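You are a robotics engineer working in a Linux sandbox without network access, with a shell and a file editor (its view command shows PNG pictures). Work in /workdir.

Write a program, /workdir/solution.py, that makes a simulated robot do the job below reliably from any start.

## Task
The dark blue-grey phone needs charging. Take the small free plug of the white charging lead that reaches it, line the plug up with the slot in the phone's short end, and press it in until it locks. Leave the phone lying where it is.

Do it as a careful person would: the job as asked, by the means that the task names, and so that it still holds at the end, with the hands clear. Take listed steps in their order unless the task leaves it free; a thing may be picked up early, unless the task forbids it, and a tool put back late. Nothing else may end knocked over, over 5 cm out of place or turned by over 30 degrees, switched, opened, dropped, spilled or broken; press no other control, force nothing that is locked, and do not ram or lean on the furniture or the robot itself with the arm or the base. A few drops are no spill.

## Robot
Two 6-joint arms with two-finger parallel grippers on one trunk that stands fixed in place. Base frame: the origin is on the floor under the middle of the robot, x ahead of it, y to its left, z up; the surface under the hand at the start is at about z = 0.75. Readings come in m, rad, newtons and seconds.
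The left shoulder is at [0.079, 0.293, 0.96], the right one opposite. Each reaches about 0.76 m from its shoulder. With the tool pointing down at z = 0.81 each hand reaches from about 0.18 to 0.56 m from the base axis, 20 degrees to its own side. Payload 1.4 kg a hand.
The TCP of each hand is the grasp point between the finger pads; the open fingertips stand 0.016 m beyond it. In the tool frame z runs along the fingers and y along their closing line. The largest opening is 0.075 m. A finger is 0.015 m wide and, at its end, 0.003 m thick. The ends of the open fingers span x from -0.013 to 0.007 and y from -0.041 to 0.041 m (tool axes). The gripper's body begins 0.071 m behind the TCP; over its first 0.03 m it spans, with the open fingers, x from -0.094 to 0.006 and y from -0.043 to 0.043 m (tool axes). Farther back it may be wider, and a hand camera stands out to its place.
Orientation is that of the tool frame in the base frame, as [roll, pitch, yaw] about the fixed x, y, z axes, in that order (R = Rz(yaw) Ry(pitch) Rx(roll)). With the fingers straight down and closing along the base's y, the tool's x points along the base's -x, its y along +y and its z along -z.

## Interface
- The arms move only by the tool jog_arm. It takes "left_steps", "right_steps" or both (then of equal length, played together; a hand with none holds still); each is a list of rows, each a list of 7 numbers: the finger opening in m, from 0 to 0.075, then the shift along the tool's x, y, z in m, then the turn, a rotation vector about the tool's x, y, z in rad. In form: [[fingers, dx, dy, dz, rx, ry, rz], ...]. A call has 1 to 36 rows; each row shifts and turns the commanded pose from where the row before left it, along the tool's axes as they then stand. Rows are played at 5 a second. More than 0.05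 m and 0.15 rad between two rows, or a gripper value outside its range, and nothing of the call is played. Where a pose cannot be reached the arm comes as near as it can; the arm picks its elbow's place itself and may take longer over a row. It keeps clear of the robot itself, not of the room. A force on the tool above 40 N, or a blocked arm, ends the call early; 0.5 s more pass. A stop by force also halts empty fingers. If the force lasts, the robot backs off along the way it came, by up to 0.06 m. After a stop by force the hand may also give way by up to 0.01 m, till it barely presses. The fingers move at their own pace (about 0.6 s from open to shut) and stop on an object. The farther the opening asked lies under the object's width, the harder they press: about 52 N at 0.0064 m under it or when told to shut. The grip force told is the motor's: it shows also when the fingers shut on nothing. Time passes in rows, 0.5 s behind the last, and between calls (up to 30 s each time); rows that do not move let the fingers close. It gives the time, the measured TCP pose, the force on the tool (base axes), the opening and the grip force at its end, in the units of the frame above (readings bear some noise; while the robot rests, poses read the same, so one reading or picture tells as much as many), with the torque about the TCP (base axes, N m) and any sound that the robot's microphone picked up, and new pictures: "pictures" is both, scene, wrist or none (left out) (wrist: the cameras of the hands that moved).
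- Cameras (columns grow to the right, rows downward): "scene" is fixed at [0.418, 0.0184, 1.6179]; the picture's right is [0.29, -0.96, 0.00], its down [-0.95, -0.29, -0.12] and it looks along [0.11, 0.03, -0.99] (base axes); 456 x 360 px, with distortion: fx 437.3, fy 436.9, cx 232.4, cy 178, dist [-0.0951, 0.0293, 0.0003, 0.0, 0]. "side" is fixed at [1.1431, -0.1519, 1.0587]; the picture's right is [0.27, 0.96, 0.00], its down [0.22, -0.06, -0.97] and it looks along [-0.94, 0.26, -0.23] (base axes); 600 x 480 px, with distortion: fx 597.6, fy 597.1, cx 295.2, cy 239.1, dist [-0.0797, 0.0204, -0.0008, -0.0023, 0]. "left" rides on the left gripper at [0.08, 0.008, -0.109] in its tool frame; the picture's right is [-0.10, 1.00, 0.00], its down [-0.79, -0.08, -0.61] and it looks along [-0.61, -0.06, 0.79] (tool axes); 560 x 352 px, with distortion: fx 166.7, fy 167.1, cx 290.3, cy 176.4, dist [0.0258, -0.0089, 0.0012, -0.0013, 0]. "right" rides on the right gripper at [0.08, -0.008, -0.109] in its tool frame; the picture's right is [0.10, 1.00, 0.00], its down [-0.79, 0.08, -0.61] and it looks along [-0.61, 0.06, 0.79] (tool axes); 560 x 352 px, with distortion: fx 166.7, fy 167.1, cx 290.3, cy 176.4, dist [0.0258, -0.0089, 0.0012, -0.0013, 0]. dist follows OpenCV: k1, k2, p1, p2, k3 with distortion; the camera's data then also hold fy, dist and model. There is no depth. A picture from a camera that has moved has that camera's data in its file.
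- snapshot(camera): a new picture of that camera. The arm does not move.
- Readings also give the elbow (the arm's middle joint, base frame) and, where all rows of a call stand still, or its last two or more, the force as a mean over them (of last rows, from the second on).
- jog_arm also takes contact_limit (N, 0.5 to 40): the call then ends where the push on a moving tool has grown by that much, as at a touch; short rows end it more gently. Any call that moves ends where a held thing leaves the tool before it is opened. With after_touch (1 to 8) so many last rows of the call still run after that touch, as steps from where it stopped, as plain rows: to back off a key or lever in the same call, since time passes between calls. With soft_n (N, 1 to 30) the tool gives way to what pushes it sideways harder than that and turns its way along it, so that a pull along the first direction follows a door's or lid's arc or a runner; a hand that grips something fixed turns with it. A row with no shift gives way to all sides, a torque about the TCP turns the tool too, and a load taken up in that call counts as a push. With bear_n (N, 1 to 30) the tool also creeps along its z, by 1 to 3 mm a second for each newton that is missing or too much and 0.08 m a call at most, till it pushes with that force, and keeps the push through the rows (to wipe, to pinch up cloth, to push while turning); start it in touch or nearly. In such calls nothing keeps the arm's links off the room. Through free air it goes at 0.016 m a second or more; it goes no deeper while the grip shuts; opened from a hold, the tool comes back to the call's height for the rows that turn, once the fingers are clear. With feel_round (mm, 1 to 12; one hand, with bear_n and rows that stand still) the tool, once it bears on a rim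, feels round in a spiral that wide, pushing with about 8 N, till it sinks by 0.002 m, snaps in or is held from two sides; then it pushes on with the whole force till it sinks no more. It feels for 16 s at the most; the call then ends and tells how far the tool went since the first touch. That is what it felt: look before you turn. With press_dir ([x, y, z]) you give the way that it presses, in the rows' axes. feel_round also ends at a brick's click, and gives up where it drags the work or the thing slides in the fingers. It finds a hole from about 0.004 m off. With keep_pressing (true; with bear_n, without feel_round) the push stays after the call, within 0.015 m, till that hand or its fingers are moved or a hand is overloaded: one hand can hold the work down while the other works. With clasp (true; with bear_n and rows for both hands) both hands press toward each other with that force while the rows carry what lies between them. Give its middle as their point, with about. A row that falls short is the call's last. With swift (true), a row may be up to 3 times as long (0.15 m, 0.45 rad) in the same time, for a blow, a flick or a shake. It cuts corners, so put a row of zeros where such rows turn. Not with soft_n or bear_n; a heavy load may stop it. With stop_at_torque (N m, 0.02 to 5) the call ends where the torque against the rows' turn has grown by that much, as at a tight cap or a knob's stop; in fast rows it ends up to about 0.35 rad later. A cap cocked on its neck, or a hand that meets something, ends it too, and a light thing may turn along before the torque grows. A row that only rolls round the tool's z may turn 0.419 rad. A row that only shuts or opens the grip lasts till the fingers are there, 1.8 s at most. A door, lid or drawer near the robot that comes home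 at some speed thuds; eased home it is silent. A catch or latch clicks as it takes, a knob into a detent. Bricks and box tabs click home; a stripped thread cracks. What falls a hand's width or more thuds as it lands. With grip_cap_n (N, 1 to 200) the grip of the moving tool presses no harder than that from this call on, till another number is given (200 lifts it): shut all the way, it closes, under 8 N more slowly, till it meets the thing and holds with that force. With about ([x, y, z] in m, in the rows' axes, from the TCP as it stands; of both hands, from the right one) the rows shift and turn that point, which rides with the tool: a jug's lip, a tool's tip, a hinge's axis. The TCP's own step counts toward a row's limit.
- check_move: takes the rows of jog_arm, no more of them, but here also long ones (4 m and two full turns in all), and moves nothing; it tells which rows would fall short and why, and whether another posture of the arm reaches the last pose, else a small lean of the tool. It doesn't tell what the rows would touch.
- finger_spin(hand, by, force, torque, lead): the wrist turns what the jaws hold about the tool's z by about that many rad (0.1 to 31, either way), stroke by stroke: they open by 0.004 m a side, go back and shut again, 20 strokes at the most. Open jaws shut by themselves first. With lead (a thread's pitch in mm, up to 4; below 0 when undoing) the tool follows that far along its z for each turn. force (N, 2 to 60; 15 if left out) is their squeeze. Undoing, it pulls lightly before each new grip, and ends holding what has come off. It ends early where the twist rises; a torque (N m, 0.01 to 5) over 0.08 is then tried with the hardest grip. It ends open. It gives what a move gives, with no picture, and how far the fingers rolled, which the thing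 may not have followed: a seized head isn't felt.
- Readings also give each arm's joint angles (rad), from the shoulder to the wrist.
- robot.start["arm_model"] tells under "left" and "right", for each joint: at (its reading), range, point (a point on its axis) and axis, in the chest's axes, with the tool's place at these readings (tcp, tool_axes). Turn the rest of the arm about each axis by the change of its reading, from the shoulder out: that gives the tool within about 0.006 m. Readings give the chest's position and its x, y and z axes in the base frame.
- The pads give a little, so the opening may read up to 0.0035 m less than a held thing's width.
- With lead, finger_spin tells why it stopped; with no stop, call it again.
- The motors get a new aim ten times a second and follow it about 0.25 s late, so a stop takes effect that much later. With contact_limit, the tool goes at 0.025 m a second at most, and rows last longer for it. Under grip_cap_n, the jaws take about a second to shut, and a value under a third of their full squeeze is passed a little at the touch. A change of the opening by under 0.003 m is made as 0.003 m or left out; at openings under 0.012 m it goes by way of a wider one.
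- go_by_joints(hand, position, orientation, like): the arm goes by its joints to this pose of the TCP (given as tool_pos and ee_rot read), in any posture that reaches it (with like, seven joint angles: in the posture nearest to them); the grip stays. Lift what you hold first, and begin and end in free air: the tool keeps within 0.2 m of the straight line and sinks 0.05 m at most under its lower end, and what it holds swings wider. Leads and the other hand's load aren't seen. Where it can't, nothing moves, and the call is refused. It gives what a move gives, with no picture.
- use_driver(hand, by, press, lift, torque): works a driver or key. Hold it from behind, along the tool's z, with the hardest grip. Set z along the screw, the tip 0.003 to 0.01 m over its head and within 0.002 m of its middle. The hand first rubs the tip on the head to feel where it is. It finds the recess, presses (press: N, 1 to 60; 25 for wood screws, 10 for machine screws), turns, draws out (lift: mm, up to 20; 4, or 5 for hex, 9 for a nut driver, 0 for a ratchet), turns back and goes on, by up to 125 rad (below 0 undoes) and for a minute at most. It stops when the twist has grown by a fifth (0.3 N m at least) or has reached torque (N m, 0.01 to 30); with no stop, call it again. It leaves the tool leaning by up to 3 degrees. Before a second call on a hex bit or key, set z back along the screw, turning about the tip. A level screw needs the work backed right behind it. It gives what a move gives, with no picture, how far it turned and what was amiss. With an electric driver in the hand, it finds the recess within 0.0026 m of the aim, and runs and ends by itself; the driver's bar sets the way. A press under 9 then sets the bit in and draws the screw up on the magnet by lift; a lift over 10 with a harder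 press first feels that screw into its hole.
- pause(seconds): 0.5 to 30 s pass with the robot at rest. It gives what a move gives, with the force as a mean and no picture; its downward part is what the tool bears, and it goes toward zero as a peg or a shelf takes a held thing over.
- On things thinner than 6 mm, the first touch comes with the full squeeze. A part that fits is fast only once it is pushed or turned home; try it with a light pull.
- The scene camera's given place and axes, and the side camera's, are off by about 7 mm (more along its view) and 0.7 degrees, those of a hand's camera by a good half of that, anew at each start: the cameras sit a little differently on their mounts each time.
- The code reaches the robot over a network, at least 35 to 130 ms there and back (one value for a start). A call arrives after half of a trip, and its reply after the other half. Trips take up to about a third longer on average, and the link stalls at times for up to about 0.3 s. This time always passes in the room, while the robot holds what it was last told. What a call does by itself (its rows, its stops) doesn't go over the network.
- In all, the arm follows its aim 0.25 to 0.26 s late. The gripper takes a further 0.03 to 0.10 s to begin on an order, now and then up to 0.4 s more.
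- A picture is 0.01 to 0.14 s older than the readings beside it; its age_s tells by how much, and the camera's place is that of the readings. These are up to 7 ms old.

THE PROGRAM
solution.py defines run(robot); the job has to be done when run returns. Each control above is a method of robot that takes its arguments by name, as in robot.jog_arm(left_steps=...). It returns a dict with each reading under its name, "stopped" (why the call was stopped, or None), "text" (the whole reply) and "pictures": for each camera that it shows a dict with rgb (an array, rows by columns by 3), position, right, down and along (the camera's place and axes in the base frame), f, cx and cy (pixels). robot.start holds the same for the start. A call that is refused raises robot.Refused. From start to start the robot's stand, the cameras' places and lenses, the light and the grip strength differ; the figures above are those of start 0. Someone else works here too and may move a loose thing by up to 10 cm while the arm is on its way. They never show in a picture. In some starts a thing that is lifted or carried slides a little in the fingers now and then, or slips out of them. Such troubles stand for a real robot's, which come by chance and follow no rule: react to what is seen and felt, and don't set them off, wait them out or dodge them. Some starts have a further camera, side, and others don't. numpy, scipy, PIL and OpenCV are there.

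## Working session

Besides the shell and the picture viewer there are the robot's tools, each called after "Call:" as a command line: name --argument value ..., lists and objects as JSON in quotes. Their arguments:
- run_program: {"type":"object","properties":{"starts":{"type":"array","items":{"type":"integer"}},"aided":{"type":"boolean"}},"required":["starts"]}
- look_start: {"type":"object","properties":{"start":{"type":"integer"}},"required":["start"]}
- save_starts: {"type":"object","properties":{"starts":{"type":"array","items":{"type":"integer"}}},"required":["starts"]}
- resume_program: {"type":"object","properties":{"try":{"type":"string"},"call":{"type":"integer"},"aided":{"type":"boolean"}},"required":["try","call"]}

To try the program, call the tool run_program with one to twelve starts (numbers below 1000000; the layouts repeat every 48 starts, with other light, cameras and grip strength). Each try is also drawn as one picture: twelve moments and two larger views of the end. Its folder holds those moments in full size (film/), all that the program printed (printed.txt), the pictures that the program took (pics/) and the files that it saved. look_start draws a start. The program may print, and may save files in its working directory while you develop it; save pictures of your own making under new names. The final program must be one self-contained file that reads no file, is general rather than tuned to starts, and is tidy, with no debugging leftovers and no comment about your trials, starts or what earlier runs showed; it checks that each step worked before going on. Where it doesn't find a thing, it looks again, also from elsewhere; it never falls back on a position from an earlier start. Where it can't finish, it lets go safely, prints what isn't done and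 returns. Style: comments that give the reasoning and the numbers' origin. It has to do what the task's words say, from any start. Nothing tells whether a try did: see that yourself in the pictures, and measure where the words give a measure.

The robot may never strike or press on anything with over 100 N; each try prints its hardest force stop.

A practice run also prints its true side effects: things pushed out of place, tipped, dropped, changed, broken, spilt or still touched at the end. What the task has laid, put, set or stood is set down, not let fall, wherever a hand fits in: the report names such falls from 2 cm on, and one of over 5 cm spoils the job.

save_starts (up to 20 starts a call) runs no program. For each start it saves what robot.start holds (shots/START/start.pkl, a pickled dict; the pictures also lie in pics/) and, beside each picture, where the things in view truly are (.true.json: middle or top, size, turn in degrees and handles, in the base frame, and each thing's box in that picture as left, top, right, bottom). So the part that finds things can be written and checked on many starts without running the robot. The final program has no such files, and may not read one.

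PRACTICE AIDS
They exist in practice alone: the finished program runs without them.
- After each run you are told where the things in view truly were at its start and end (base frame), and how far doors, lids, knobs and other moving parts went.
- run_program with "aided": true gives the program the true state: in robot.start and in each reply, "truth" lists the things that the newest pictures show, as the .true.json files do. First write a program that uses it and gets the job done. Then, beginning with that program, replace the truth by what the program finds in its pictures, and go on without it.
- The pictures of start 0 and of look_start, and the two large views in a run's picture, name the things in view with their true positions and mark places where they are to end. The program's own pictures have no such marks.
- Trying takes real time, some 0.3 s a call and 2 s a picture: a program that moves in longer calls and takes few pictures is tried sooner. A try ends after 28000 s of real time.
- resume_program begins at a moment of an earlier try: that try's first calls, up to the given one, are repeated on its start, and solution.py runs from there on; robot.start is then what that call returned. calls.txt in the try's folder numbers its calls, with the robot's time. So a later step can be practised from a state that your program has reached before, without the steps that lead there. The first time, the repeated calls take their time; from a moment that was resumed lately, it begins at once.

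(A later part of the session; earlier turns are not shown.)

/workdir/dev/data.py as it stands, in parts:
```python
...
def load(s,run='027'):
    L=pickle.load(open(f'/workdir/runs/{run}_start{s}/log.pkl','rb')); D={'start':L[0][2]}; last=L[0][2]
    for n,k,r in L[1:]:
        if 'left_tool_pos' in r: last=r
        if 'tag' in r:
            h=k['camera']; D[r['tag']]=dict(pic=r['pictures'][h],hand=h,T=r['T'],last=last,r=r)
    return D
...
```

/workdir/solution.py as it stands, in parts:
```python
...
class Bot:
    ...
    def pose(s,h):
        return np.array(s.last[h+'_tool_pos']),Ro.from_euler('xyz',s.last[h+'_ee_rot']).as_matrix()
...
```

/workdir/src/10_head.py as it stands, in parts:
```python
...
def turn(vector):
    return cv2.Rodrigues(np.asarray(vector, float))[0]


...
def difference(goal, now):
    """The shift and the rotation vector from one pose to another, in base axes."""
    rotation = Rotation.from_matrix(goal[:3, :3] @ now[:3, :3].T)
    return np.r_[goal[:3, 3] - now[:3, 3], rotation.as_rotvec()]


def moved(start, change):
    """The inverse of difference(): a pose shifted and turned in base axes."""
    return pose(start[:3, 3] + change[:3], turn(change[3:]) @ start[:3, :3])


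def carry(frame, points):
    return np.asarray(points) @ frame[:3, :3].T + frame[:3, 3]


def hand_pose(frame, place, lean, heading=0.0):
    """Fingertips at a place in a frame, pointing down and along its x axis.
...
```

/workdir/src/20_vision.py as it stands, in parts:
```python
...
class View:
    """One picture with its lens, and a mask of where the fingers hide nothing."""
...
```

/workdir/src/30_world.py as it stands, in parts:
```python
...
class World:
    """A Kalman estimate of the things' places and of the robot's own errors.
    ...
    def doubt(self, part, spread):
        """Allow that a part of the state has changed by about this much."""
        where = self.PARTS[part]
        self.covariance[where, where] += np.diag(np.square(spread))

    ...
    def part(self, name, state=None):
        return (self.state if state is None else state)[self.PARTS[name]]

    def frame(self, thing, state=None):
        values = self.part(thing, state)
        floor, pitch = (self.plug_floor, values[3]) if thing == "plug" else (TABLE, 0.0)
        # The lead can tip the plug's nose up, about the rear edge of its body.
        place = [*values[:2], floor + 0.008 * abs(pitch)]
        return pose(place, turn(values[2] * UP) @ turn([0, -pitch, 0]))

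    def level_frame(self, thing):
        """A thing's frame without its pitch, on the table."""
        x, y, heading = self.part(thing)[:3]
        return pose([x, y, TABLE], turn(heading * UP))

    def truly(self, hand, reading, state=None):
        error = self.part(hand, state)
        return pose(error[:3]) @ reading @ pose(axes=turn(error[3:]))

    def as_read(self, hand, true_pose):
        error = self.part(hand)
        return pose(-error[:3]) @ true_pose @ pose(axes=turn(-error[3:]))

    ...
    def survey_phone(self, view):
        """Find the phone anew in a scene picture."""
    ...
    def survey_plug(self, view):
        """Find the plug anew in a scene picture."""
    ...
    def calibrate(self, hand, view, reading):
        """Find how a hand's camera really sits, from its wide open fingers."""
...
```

```bash
cd /workdir; cat > src/40_arm.py <<'E'
# ---------------------------------------------------------------- the arms

class Setback(Exception):
    """A step did not work; the job can be taken up again from a fresh look."""


class Arm:
    """One arm's kinematics, its newest reading, and what it was last told."""

    SHOULDER, ELBOW = 1, 2
    # N m per rad that the joints yield, and the rad by which friction holds each
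    # back from its command; both measured by pressing on the table.
    STIFFNESS = np.array([80.0, 80, 80, 10, 10, 10])
    STICTION = np.array([0.004, 0.014, 0.004, 0.003, 0.007, 0.004])
    # The arm is straight at an elbow angle of 0.25, where its IK turns ambiguous.
    LEAST_ELBOW = 0.34
    # In the IK, a radian counts as much as this many metres.
    WEIGHTS = np.repeat([1, 0.08], 3)

    def __init__(self, hand, start):
        self.hand = hand
        model = start["arm_model"][hand]
        axes = Rotation.from_matrix(np.transpose(start["chest axes"])).as_matrix()
        chest = pose(start["chest position"], axes)
        self.real_joints = norm(model["axis"], axis=1) > 0.5
        self.zero, self.limits, points, directions = (
            np.array(model[key], float)[self.real_joints] for key in ("at", "range", "point", "axis"))
        self.limits += [0.05, -0.05]
        self.limits[self.ELBOW, 0] = self.LEAST_ELBOW
        self.points = carry(chest, points)
        self.directions = directions @ axes.T / norm(directions, axis=1)[:, None]
        tool_axes = Rotation.from_matrix(np.transpose(model["tool_axes"])).as_matrix()
        self.zero_pose = chest @ pose(model["tcp"], tool_axes) @ pose(FINGERTIP)
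        self.read(start)
        self.told, self.told_opening = self.joints, WIDE_OPEN

    def read(self, reply):
        axes = Rotation.from_euler("xyz", reply[self.hand + "_ee_rot"]).as_matrix()
        self.reading = pose(reply[self.hand + "_tool_pos"], axes) @ pose(FINGERTIP)
        self.opening = reply[self.hand + "_width"]
        # The pose is read more finely than the joints, so solve them from it.
        coarse = np.array(reply[self.hand + "_joint angles"])[self.real_joints]
        self.joints = self.inverse(self.reading, coarse, (coarse - 0.03, coarse + 0.03))

    def forward(self, joints):
        """The hand's pose at these joint angles, and its Jacobian."""
        link, points, directions = np.eye(4), [], []
        for point, direction, angle in zip(self.points, self.directions, joints - self.zero):
            points.append(carry(link, point))
            directions.append(link[:3, :3] @ direction)
            rotation = turn(direction * angle)
            link = link @ pose(point - rotation @ point, rotation)
        hand = link @ self.zero_pose
        return hand, np.c_[np.cross(directions, hand[:3, 3] - points), directions].T

    def inverse(self, goal, joints, bounds=None):
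        """The joint angles within bounds that come nearest to a pose."""
        low, high = self.limits.T if bounds is None else bounds
        for _ in range(50):
            joints = np.clip(joints, low, high)
            hand, jacobian = self.forward(joints)
            miss, jacobian = difference(goal, hand) * self.WEIGHTS, jacobian * self.WEIGHTS[:, None]
            for _ in range(2):
                step = np.linalg.solve(jacobian.T @ jacobian + 1e-5 * np.eye(6), jacobian.T @ miss)
                stuck = ((joints <= low) & (step < 0)) | ((joints >= high) & (step > 0))
                if not stuck.any():
                    break
                jacobian[:, stuck] = 0
            joints = joints + step / max(1, np.abs(step).max() / 0.2)
            if np.abs(step).max() < 2e-5:
                break
        return np.clip(joints, low, high)

    def shortfall(self, goal):
        """By how much the arm would miss a pose, in metres."""
        elbow_up = np.array([0, 0.9, 1.4, 0.6, 1.3, 0])
        return norm(difference(goal, self.forward(self.inverse(goal, elbow_up))[0]) * self.WEIGHTS)

    def yielding(self, joints, force, at=None):
        """How far the command must lead the joints to press with a force at a point.

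        Commanding a pose beyond the obstacle would bend the soft wrist; leading
        each joint by its own share leaves the hand's direction as it is.
        """
        hand, jacobian = self.forward(joints)
        moment = np.zeros(3) if at is None else np.cross(at - hand[:3, 3], force)
        return jacobian.T @ np.r_[force, moment] / self.STIFFNESS

    def rows_to(self, joints, count):
        """Rows for jog_arm that take the command evenly to these joint angles."""
        joints = np.clip(joints, *self.limits.T)
        tools = [self.forward(between)[0] @ pose(-FINGERTIP)
                 for between in np.linspace(self.told, joints, count + 1)]
        self.told = joints
        return [[self.told_opening, *difference(inv(before) @ after, np.eye(4)).tolist()]
                for before, after in zip(tools, tools[1:])]

    def rows_needed(self, joints):
        step = difference(self.forward(joints)[0], self.forward(self.told)[0])
        # A row may go 0.05 m and 0.15 rad; the tool's path is curved, so leave room.
        return int(max(norm(step[:3]) / 0.042, norm(step[3:]) / 0.13)) + 1


class Body:
    """Moves both hands by their true poses, as the world estimate gives them."""

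    ROW_TIME, MOST_ROWS = 0.2, 36

    def __init__(self, robot, world):
        self.robot, self.world = robot, world
        self.arms = {hand: Arm(hand, robot.start) for hand in HANDS}
        self.heard_snap = False

    def where(self, hand):
        return self.world.truly(hand, self.arms[hand].reading)

    def joints_for(self, hand, goal, bounds=None):
        arm = self.arms[hand]
        return arm.inverse(self.world.as_read(hand, goal), arm.joints, bounds)

    def play(self, paths):
        """Send lists of joint commands, one list for each hand. A stop is a setback."""
        rows = {hand: [] for hand in paths}
        for targets in zip(*paths.values()):
            count = max(self.arms[hand].rows_needed(joints) for hand, joints in zip(paths, targets))
            for hand, joints in zip(paths, targets):
                rows[hand] += self.arms[hand].rows_to(joints, count)
        for first in range(0, max(map(len, rows.values())), self.MOST_ROWS):
            try:
                reply = self.robot.jog_arm(**{hand + "_steps": rows[hand][first:first + self.MOST_ROWS]
                                              for hand in rows})
            except self.robot.Refused as refusal:
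                reply = dict(self.robot.pause(seconds=0.5), stopped=f"refused: {refusal}")
            for arm in self.arms.values():
                arm.read(reply)
            self.heard_snap |= "snap" in reply["text"]
            if reply["stopped"]:
                # After a stop the robot goes on from where it is, not from its command.
                for hand in rows:
                    self.arms[hand].told = self.arms[hand].joints
                raise Setback(reply["stopped"])

    def travel(self, goals, speed=0.15):
        """Straight lines to the goals, keeping the present lead of each command."""
        ways = {hand: difference(goal, self.where(hand)) for hand, goal in goals.items()}
        longest = max(max(norm(way[:3]), 0.25 * norm(way[3:])) for way in ways.values())
        shares = np.linspace(0, 1, int(longest / speed / self.ROW_TIME) + 2)[1:]
        paths = {}
        for hand, way in ways.items():
            arm, start = self.arms[hand], self.where(hand)
            paths[hand] = [arm.joints]
            for share in shares:
                goal = self.world.as_read(hand, moved(start, share * way))
                paths[hand].append(arm.inverse(goal, paths[hand][-1]))
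            paths[hand] = paths[hand][1:]
        self.play(paths)

    def settle(self, hand, goal, within, tries=6):
        """Work a hand onto a pose against the joints' friction.

        within is the allowed miss along the fingers' heading, across it, and in height.
        """
        arm = self.arms[hand]
        across = goal[:3, 1]
        axes = np.array([np.cross(across, UP), across, UP])
        for attempt in range(tries + 1):
            miss = difference(goal, self.where(hand))
            there = np.all(np.abs(axes @ miss[:3]) < within) and norm(miss[3:]) < 0.02
            if there or attempt == tries:
                return there
            step = self.joints_for(hand, goal) - arm.joints
            lead = arm.told - arm.joints
            lift = step[Arm.SHOULDER]
            if abs(lift) < 0.008:
                # The shoulder sticks and then jumps by some mm: leave small steps to the others.
                bounds = arm.limits.T.copy()
                bounds[:, Arm.SHOULDER] = arm.joints[Arm.SHOULDER]
                lead += 0.8 * (self.joints_for(hand, goal, bounds) - arm.joints)
                lead[Arm.SHOULDER] = np.clip(lead[Arm.SHOULDER], -0.006, 0.006)
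            else:
                lead += 0.8 * step
                lead[Arm.SHOULDER] = np.sign(lift) * max(np.sign(lift) * lead[Arm.SHOULDER],
                                                         abs(lift) + Arm.STICTION[Arm.SHOULDER])
            # Bounded, so that a hand that is held up does not press ever harder.
            most = np.abs(step) + Arm.STICTION + 0.02
            self.play({hand: [arm.joints + np.clip(lead, -most, most)]})

    def touch_down(self, hand, goal):
        """Lower a hand from just above the table until it rests there."""
        arm = self.arms[hand]
        joints = self.joints_for(hand, goal)
        # 2.5 N is just more than the joints' friction; at 2 cm/s the touch is soft.
        pressing = joints + arm.yielding(joints, -2.5 * UP)
        self.play({hand: np.linspace(arm.told, pressing, 8)[1:]})

    def set_fingers(self, hand, opening):
        arm = self.arms[hand]
        arm.told_opening = opening
        self.play({hand: [arm.told] * 4})
        return arm.opening

    def view(self, camera):
        return View(self.robot.snapshot(camera=camera)["pictures"][camera])

    def look(self, hand, *things):
        """Correct the estimate with a hand's picture; the things must be where expected."""
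        arm, view = self.arms[hand], self.view(hand)
        if hand not in self.world.mounts and not self.world.calibrate(hand, view, arm.reading):
            raise Setback(f"the {hand} camera does not make out its fingers")
        return self.world.see(hand, view, arm.reading, arm.opening, things)


E
cat > src/50_job.py <<'E'
# ---------------------------------------------------------------- the job

# The lean of the tool, in degrees. More lean gives more reach, but from about 50
# on the hand's camera touches the table.
LEAN = 44.0
# The fingers take the plug this far behind its tip: on the body, and far enough
# back to stay clear of the phone when the plug is home.
GRIP_BEHIND_TIP = 0.019
# Where the phone is held, from its middle towards the camera end: on the last of
# the straight sides, as far as can be from the other hand.
HOLD_AT = 0.052
# Hands pass over the phone at this height, which keeps a slip of the plug harmless.
CARRY_HEIGHT = 0.03


class Job:
    def __init__(self, robot):
        self.world = World()
        self.body = Body(robot, self.world)
        self.plug_hand = self.phone_hand = None
        # Who holds the plug, and the pose of its tip in that hand.
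        self.carrier = self.tip_in_hand = None
        # The joint angles at which the phone is held, and the force that presses on it.
        self.hold, self.force = None, np.zeros(3)

    # -------- poses

    @property
    def phone(self):
        return self.world.frame("phone")

    @property
    def near_side(self):
        """1 if the phone's y axis points towards the robot, else -1."""
        return -np.sign(self.phone[0, 1])

    def grip_pose(self, hand, height=0.0, back=0.0):
        """Where a hand takes the plug as it lies now, or a pose above and behind that."""
        lean = LEAN
        if hand == self.plug_hand:
            # Lean with the plug's nose, so that the plug is level at the usual lean.
            lean += np.clip(np.degrees(self.world.part("plug")[3]), -2, 4)
        place = [PLUG_TIP[0] - GRIP_BEHIND_TIP - back, 0, self.world.plug_floor - TABLE + height]
        return hand_pose(self.world.level_frame("plug"), place, lean)

    def hold_pose(self, height=0.0):
        return hand_pose(self.phone, [HOLD_AT, 0, height], LEAN, 180)

    def tip_at(self, place, heading=0.0, pitch=0.0):
        """The pose of the carrying hand that puts the plug's tip so, in the phone's frame."""
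        axes = Rotation.from_euler("yz", [-pitch, heading], degrees=True).as_matrix()
        return self.phone @ pose(place, axes) @ inv(self.tip_in_hand)

    def tip_now(self):
        """The place of the carried plug's tip in the phone's frame."""
        return (inv(self.phone) @ self.body.where(self.carrier) @ self.tip_in_hand)[:3, 3]

    # -------- steps

    def raise_hand(self, hand, height=0.07):
        goal = self.body.where(hand)
        if goal[2, 3] < TABLE + height:
            goal[2, 3] = TABLE + height
            self.body.travel({hand: goal}, 0.08)

    def park(self, *hands, spread=0.0):
        """Take hands up and out to the sides, clear of the work and of the scene camera's view."""
        for hand in hands:
            self.raise_hand(hand)
        sides = {"left": 1, "right": -1}
        self.body.travel({hand: hand_pose(np.eye(4), [0.34, sides[hand] * (0.27 + spread), TABLE + 0.17],
                                          25, -15 * sides[hand]) for hand in hands})

    def survey(self):
        """Find phone and plug from above, and share out the work between the hands."""
        for spread in (0.0, 0.07):
            self.park(*HANDS, spread=spread)
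            view = self.body.view("scene")
            if self.world.survey_phone(view) and self.world.survey_plug(view):
                break
        else:
            raise Setback("the phone or the plug is not to be seen")
        at_slot = hand_pose(self.phone, SLOT - [GRIP_BEHIND_TIP, 0, 0], LEAN)
        self.plug_hand, self.phone_hand = sorted(
            HANDS, key=lambda hand: self.body.arms[hand].shortfall(at_slot))

    def pick_plug(self, hand):
        body, world = self.body, self.world
        # The first look is from so far back that the whole phone is in the picture:
        # from 7.5 cm up it shows the table from 2 cm behind the fingertips on.
        corners = carry(inv(world.level_frame("plug")) @ self.phone, PHONE_CORNERS)
        back = np.clip(-corners[:, 0].min() - 0.015, 0, 0.09)
        body.arms[hand].told_opening = WIDE_OPEN
        body.travel({hand: self.grip_pose(hand, 0.075, back)})
        if "plug" not in body.look(hand, "phone", "plug"):
            raise Setback("the plug is not where it was seen")
        body.arms[hand].told_opening = 0.036
        body.travel({hand: self.grip_pose(hand, 0.04, back / 3)}, 0.08)
        if "plug" not in body.look(hand, "phone", "plug"):
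            raise Setback("the plug is not where it was seen")
        body.travel({hand: self.grip_pose(hand, 0.016)}, 0.05)
        body.settle(hand, self.grip_pose(hand, 0.010), [0.002, 0.003, 0.004], 3)
        self.close_on_plug(hand)
        self.raise_hand(hand, CARRY_HEIGHT)
        self.check_grip()

    def close_on_plug(self, hand):
        body, arm = self.body, self.body.arms[hand]
        body.touch_down(hand, self.grip_pose(hand))
        body.settle(hand, self.grip_pose(hand, -0.001), [0.0015, 0.003, 0.003], 5)
        body.play({hand: [arm.joints]})
        body.set_fingers(hand, 0.0)
        self.carrier = hand
        # The fingers centre the plug and turn it their way; the rest stays as it lay.
        holding = body.where(hand)
        tip = inv(holding) @ self.world.frame("plug") @ pose(PLUG_TIP)
        ahead = tip[:3, 0] * [1, 0, 1] / norm(tip[[0, 2], 0])
        axes = np.c_[ahead, [0, 1, 0], np.cross(ahead, [0, 1, 0])]
        self.tip_in_hand = pose(tip[:3, 3] * [1, 0, 1], axes)
        self.check_grip()

    def check_grip(self):
        # The pads give by up to 3.5 mm; on the sleeve or on edge they would shut to 7 mm.
        if not PLUG_WIDTH - 0.0035 < self.body.arms[self.carrier].opening < PLUG_WIDTH + 0.001:
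            raise Setback("the fingers do not hold the plug by its body")

    def lay_plug(self):
        """Set the plug down under the hand, and let go of it."""
        body, hand = self.body, self.carrier
        goal = body.where(hand)
        goal[2, 3] = TABLE + 0.012
        body.travel({hand: goal}, 0.04)
        goal[2, 3] = TABLE
        body.touch_down(hand, goal)
        self.let_go_of_plug()

    def let_go_of_plug(self):
        hand, self.carrier = self.carrier, None
        self.body.play({hand: [self.body.arms[hand].joints]})
        self.body.set_fingers(hand, 0.036)
        self.raise_hand(hand)

    def hand_over(self):
        """The other arm brings the plug to a spot beside the phone that both can reach."""
        hand, side = self.phone_hand, self.near_side
        self.pick_plug(hand)
        self.body.travel({hand: hand_pose(self.phone, [-0.05, 0.08 * side, CARRY_HEIGHT],
                                          LEAN, -75 * side)}, 0.08)
        self.check_grip()
        self.lay_plug()

    def bring_plug(self):
        """Carry the plug round the phone's corner, to wait before the slot."""
        goal = self.tip_at(SLOT + [-0.025, 0, CARRY_HEIGHT], -10 * self.near_side)
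        self.body.travel({self.plug_hand: goal}, 0.08)
        self.check_grip()

    def hold_phone(self):
        """Take the phone by its sides at the camera end, and press it on the table."""
        body, hand = self.body, self.phone_hand
        body.arms[hand].told_opening = WIDE_OPEN
        for height, speed in ((0.08, 0.15), (0.03, 0.06)):
            body.travel({hand: self.hold_pose(height)}, speed)
            if not body.look(hand, "phone"):
                raise Setback("the phone is not where it was seen")
        # The open fingers clear the phone by only 1.5 mm a side.
        body.settle(hand, self.hold_pose(0.014), [0.003, 0.0006, 0.003])
        body.touch_down(hand, self.hold_pose())
        body.play({hand: [body.arms[hand].joints]})
        self.hold = body.arms[hand].joints
        opening = body.set_fingers(hand, 0.0)
        if abs(opening - PHONE_WIDTH + 0.001) > 0.003:
            raise Setback("the fingers do not hold the phone by its sides")
        self.hold = body.arms[hand].joints
        self.world.doubt("phone", [0.001, 0.002, 0.02])

    def press(self, *stages):
        """Go through stages of (rows, heading, pitch, force) with the plug's tip where it is.

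        Heading, pitch and force are in the phone's frame. The hand on the phone
        answers each push, for the arms are far too soft to stand against it unaided.
        """
        body, tip = self.body, self.tip_now()
        pusher, holder = body.arms[self.plug_hand], body.arms[self.phone_hand]
        paths = {self.plug_hand: [pusher.told], self.phone_hand: [holder.told]}
        slot = carry(self.phone, SLOT)
        for rows, heading, pitch, force in stages:
            joints = body.joints_for(self.plug_hand, self.tip_at(tip, heading, pitch))
            push = self.phone[:3, :3] @ force
            at = carry(pusher.forward(joints)[0], self.tip_in_hand[:3, 3])
            answer = holder.yielding(self.hold, -0.6 * push * [1, 1, 0],
                                     slot - self.world.part(self.phone_hand)[:3])
            ends = {self.plug_hand: joints + pusher.yielding(joints, push, at),
                    self.phone_hand: self.hold + answer + holder.yielding(self.hold, -11 * UP)}
            for hand, end in ends.items():
                paths[hand] += list(np.linspace(paths[hand][-1], end, rows + 1)[1:])
        body.play({hand: path[1:] for hand, path in paths.items()})

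    def feel_into_slot(self):
        """Hook a corner of the tip into the slot, then swing the plug straight.

        The slot leaves a straight tip under 0.5 mm of play, finer than these arms
        can aim. A corner finds it from 3 mm off.
        """
        body, hand, side = self.body, self.plug_hand, self.near_side
        slant, aside = -10 * side, -0.003 * side
        holder = body.arms[self.phone_hand]
        body.play({self.phone_hand: np.linspace(holder.told, self.hold + holder.yielding(self.hold, -11 * UP), 7)[1:]})
        if not body.look(hand, "phone"):
            raise Setback("the phone is not where it was seen")
        body.travel({hand: self.tip_at(SLOT + [-0.009, aside, 0.012], slant)}, 0.04)
        body.settle(hand, self.tip_at(SLOT + [-0.007, aside, 0.007], slant), [0.002, 0.002, 0.004], 3)
        body.touch_down(hand, self.tip_at(SLOT + [-0.006, aside, -0.001], slant, -2))
        for gap in (0.004, -0.001):
            body.settle(hand, self.tip_at(SLOT + [-gap, aside, -0.002], slant, -2), [0.0015, 0.001, 0.003])
        self.press((2, slant, -2, (3, 0, -3)), (3, slant, -2, (7, 0, -3)))
        # With the fingertips on the table, pitching takes the tip across the slot's height.
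        self.press((6, slant, 5, (7, 0, -3)), (3, slant, 2, (7, 0, -3)))
        # Slide the corner to the slot's end: the whole tip is then before the slot.
        for sideways in (2, 4, 5):
            self.press((3, slant, 1, (4, sideways * side, 0)))
        if abs(self.tip_now()[1]) > 0.005:
            raise Setback("the plug slid past the slot")
        self.press((3, slant / 2, 1, (7, 3 * side, 0)))
        self.press((3, 0, 1, (7, 3 * side, 0)))
        self.press((3, 0, 0, (10, 0, 0)))

    def press_home(self):
        self.body.heard_snap = False
        self.press((10, 0, 0, (20, 0, 0)), (2, 0, 0, (20, 0, 0)))
        self.press((8, 0, 0, (0, 0, 0)))
        if not self.body.heard_snap:
            raise Setback("the plug did not lock")

    def let_go_of_phone(self):
        hand, self.hold = self.phone_hand, None
        arm = self.body.arms[hand]
        self.body.play({hand: np.linspace(arm.told, arm.joints, 5)[1:]})
        self.body.set_fingers(hand, WIDE_OPEN)
        self.raise_hand(hand)

    def plug_in(self):
        self.survey()
        if self.body.arms[self.plug_hand].shortfall(self.grip_pose(self.plug_hand)) > 0.001:
            self.hand_over()
            self.survey()
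        self.pick_plug(self.plug_hand)
        self.bring_plug()
        self.hold_phone()
        self.feel_into_slot()
        self.press_home()
        self.let_go_of_plug()
        self.let_go_of_phone()
        self.park(*HANDS)


def run(robot):
    job = Job(robot)
    try:
        job.plug_in()
    except Setback as why:
        print("Not done:", why)
E
cat > dev/debug.py <<'E'


# ================= dev only: logging =================
import pickle, functools, traceback
LOG=[]; TXT=[]; CUR={'job':None,'T':{},'n':0}
def say(*a): TXT.append(' '.join(str(x) for x in a))
def f1(v,k=1e3): return '['+' '.join(f'{x*k:.1f}' for x in v)+']'
def truth_line():
    T=CUR['T']; a,p=T.get('phone lead plug'),T.get('phone')
    if not a or not p: return ''
    P=pose([*p['centre'][:2],TABLE],turn(np.radians(p['yaw']+270)*UP))
    y,t=np.radians(a['yaw']+90),np.radians(a['tilt']-90); tip=np.array(a['centre'])+.0165*np.array([np.cos(y)*np.cos(t),np.sin(y)*np.cos(t),np.sin(t)])
    return f"T tip {f1(carry(inv(P),tip)-SLOT)} y{(a['yaw']-p['yaw'])%360-180:.0f} p{a['tilt']-90:.0f} ph {f1(p['centre'])} {p['yaw']%360-180:.0f} {p.get('tilt')}"
class Spy:
    def __init__(s,r): s.r=r; s.start=r.start; s.Refused=r.Refused; s.up(r.start)
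    def up(s,r):
        for t in r.get('truth',[]): CUR['T'][t['name']]=t
    def __getattr__(s,name):
        def call(**k):
            r=getattr(s.r,name)(**k); s.up(r); CUR['n']+=1; job=CUR['job']
            LOG.append((name,k,dict(r,T=dict(CUR['T']),state=job and job.world.state.copy())))
            if name=='jog_arm':
                o=[]
                for h in HANDS:
                    if h+'_steps' in k:
                        a=job.body.arms[h]; a.read(r); W=inv(job.phone)@job.body.where(h); e=Rotation.from_matrix(W[:3,:3]@np.diag([-1.,1,-1])).as_euler('yxz',degrees=True)
                        o.append(f"{h[0]}{len(k[h+'_steps'])} {f1(W[:3,3])} l{-e[0]:.1f} r{e[1]:.1f} h{e[2]:.1f} lead {(1e3*(a.told-a.joints)).round().astype(int)} q3 {a.joints[2]:.2f} F{r[h+'_wrist_force']} w{a.opening*1e3:.1f}".replace(', ',' '))
                if job.carrier and job.tip_in_hand is not None: o.append('tip '+f1(job.tip_now()-SLOT))
                say(f"  {CUR['n']:3} t{r['t']:.0f}",*o,truth_line(),*[l for l in r['text'].split('\n') if not l.startswith(('left_','right_','chest','t:','left joints','right joints','stops so'))])
            else: say(f"  {CUR['n']:3}",name,k)
            return r
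        return call
def traced(cls,name,show=False,keep=False):
    f=getattr(cls,name)
    @functools.wraps(f)
    def g(self,*a,**k):
        say(name,*[x for x in a if isinstance(x,(str,tuple))])
        if keep:
            j=CUR['job']; r,j.body.robot=j.body.robot,None
            pickle.dump((j,CUR['n'],CUR['T']),open(f"ck_{CUR['n']:03}_{name}.pkl",'wb')) if False else open(f"ck_{CUR['n']:03}_{name}.pkl",'wb').write(freeze(j)); j.body.robot=r
        r=f(self,*a,**k)
        if show: say('     ->',r)
        return r
    setattr(cls,name,g)
def freeze(j):
    d=lambda o,skip=():{k:v for k,v in vars(o).items() if k not in skip}
    return pickle.dumps((d(j,('world','body')),d(j.world),{h:d(a) for h,a in j.body.arms.items()},CUR['n'],CUR['T']))
def thaw(robot,blob):
    j=Job(robot); a,w,arms,CUR['n'],T=pickle.loads(blob); vars(j).update(a); vars(j.world).update(w); CUR['T']={**T,**CUR['T']}
    for h in arms: vars(j.body.arms[h]).update(arms[h]); j.body.arms[h].read(robot.start)
    return j
for n in [n for n,v in vars(Job).items() if callable(v) and not n.startswith('_') and not n.endswith(('_pose','tip_at','tip_now','check_grip'))]:
    traced(Job,n,keep=n in('hold_phone','feel_into_slot','press_home','pick_plug','bring_plug'))
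traced(Body,'settle',True); traced(Body,'touch_down')
_fit=fit_outline
def fit_outline(view,outline,cam_of,x,C):
    r=_fit(view,outline,cam_of,x,C); d=r[0]-x
    say('      fit',outline.__name__,f'{r[2]:.2f}',*([f"L{f1(r[0][:3])}{f1(r[0][3:6],57.3)} R{f1(r[0][6:9])}{f1(r[0][9:12],57.3)} ph {f1(r[0][18:20])} {r[0][20]*57.3:.1f} plug {f1(r[0][21:23])}{f1(r[0][23:],57.3)}"] if len(x)>6 else [f1(r[0])])); return r
_init=Job.__init__
def init(self,robot): _init(self,robot); CUR['job']=self
Job.__init__=init
_run=run
def run(robot):
    try:
        if 'RESUME' in globals(): experiment(thaw(Spy(robot),RESUME))
        else: _run(Spy(robot))
    except Exception: say(traceback.format_exc()); print(traceback.format_exc()[-600:])
    finally:
        open('trace.txt','w').write('\n'.join(TXT)+'\n'); pickle.dump(LOG,open('log.pkl','wb'))
E
cat > dev/build.sh <<'E'
#!/bin/bash
# build.sh final | dev | resume CKFILE EXPERIMENT.py
cd /workdir; cat src/*.py > solution.py
[ "$1" = final ] || cat dev/debug.py >> solution.py
if [ "$1" = resume ]; then python3 -c "
import base64,sys; print('import base64; RESUME=base64.b64decode(%r)'%base64.b64encode(open('$2','rb').read()))" >> solution.py; cat $3 >> solution.py; fi
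python3 -c "import ast;ast.parse(open('solution.py').read())"
E
chmod +x dev/build.sh; dev/build.sh dev
cat > dev/fake.py <<'E'
# dry run of the kinematics with a perfect robot and stored pictures (catches typos)
import pickle,numpy as np,sys
exec(open('/workdir/solution.py').read())
st=pickle.load(open('/workdir/shots/0/start.pkl','rb'))
class R:
    start=st
    class Refused(Exception): pass
b=Body(R,World()); import time
for h in HANDS:
    a=b.arms[h]; print(a.joints, difference(a.reading,a.forward(a.joints)[0]))
    for P in [(0.58,0.063),(0.53,-0.037),(0.58,0.013),(0.48,0.013),(0.53,0.013)]:
        F=pose([*P,.75],turn(UP*np.pi/2)); t=time.time()
        print(h,P,[round(a.shortfall(g)*1e3,1) for g in (hand_pose(F,SLOT-[.019,0,0],44),hand_pose(F,[.052,0,0],44,180),hand_pose(F,[.067,-.06,0],44,-90),hand_pose(F,[-.05,.08,0],44,-75),hand_pose(F,[-.05,.08,0],48,-60))],round(time.time()-t,2))
E
python3 dev/fake.py
```

```text
[0.33260785 0.30889151 1.58373066 1.24808277 1.57713032 0.33348183] [-2.96092095e-10  9.44888057e-11 -2.38036590e-10 -6.73190514e-09
 -1.40661423e-08  2.30635281e-09]
left (0.58, 0.063) [np.float64(49.2), np.float64(0.0), np.float64(0.0), np.float64(0.0), np.float64(0.0)] 0.01
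left (0.53, -0.037) [np.float64(62.6), np.float64(0.0), np.float64(0.0), np.float64(0.0), np.float64(0.0)] 0.01
left (0.58, 0.013) [np.float64(59.3), np.float64(0.0), np.float64(0.0), np.float64(0.0), np.float64(0.0)] 0.01
left (0.48, 0.013) [np.float64(55.6), np.float64(0.0), np.float64(0.0), np.float64(0.0), np.float64(0.0)] 0.01
left (0.53, 0.013) [np.float64(52.1), np.float64(0.0), np.float64(0.0), np.float64(0.0), np.float64(0.0)] 0.01
[0.53399612 0.26057099 1.45114478 1.42744698 1.57641538 0.53037407] [-8.32592884e-11 -1.94961602e-10 -2.33787989e-10  1.29965738e-08
 -4.34356882e-09  3.17272785e-09]
right (0.58, 0.063) [np.float64(0.0), np.float64(67.0), np.float64(24.8), np.float64(0.0), np.float64(0.0)] 0.01
right (0.53, -0.037) [np.float64(0.0), np.float64(49.6), np.float64(0.0), np.float64(0.0), np.float64(0.0)] 0.01
right (0.58, 0.013) [np.float64(0.0), np.float64(56.4), np.float64(12.8), np.float64(0.0), np.float64(0.0)] 0.01
right (0.48, 0.013) [np.float64(0.0), np.float64(50.0), np.float64(0.0), np.float64(0.0), np.float64(0.0)] 0.01
right (0.53, 0.013) [np.float64(0.0), np.float64(49.1), np.float64(0.4), np.float64(0.0), np.float64(0.0)] 0.01
```

```bash
cd /workdir; python3 - <<'E'
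s=open('src/40_arm.py').read()
s=s.replace('''    def shortfall(self, goal):
        """By how much the arm would miss a pose, in metres."""
''','''    def shortfall(self, goal):
        """By how much the arm would miss a pose, were it 2 cm farther from the shoulder."""
        outward = (goal[:3, 3] - self.points[0]) * [1, 1, 0]
        goal = pose(0.02 * outward / norm(outward)) @ goal
''')
open('src/40_arm.py','w').write(s)
E
dev/build.sh dev
```

```text
(no output)
```

Call:
run_program --starts '[4]' --aided true

```text
start 4: the program ran to its end; ended at 109 s after 82 calls; force stops 0; side effects: none; picture: runs/028_start4/film.png
truly, at the start (base frame, m): phone lead plug middle [0.59, 0.08, 0.753], turned -90.0 degrees; phone middle [0.53, 0.013, 0.754], turned 180.0 degrees; ink pad middle [0.534, -0.448, 0.757], turned -94.0 degrees
truly, at the end (base frame, m): phone lead plug middle [0.527, -0.068, 0.754], turned 1.0 degrees; phone middle [0.526, 0.015, 0.754], turned -179.0 degrees; ink pad middle [0.534, -0.448, 0.757], turned -94.0 degrees; ink pad lid middle [0.61, -0.453, 0.753], turned to 179.5 degrees (shut 0.0, open 180.0); storage box lid middle [0.687, 0.366, 0.827], turned to 182.3 degrees (shut 0.0, open 182.0); storage box middle [0.678, 0.511, 0.798], turned -87.0 degrees
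truly, parts that move: ink pad lid turns from 0 (shut) to 180 (open) degrees: 179.5 at the start, 179.5 to 179.5 on the way, 179.5 at the end; storage box lid turns from 0 (shut) to 182 (open) degrees: 182.3 at the start, 182.3 to 182.3 on the way, 182.3 at the end
```

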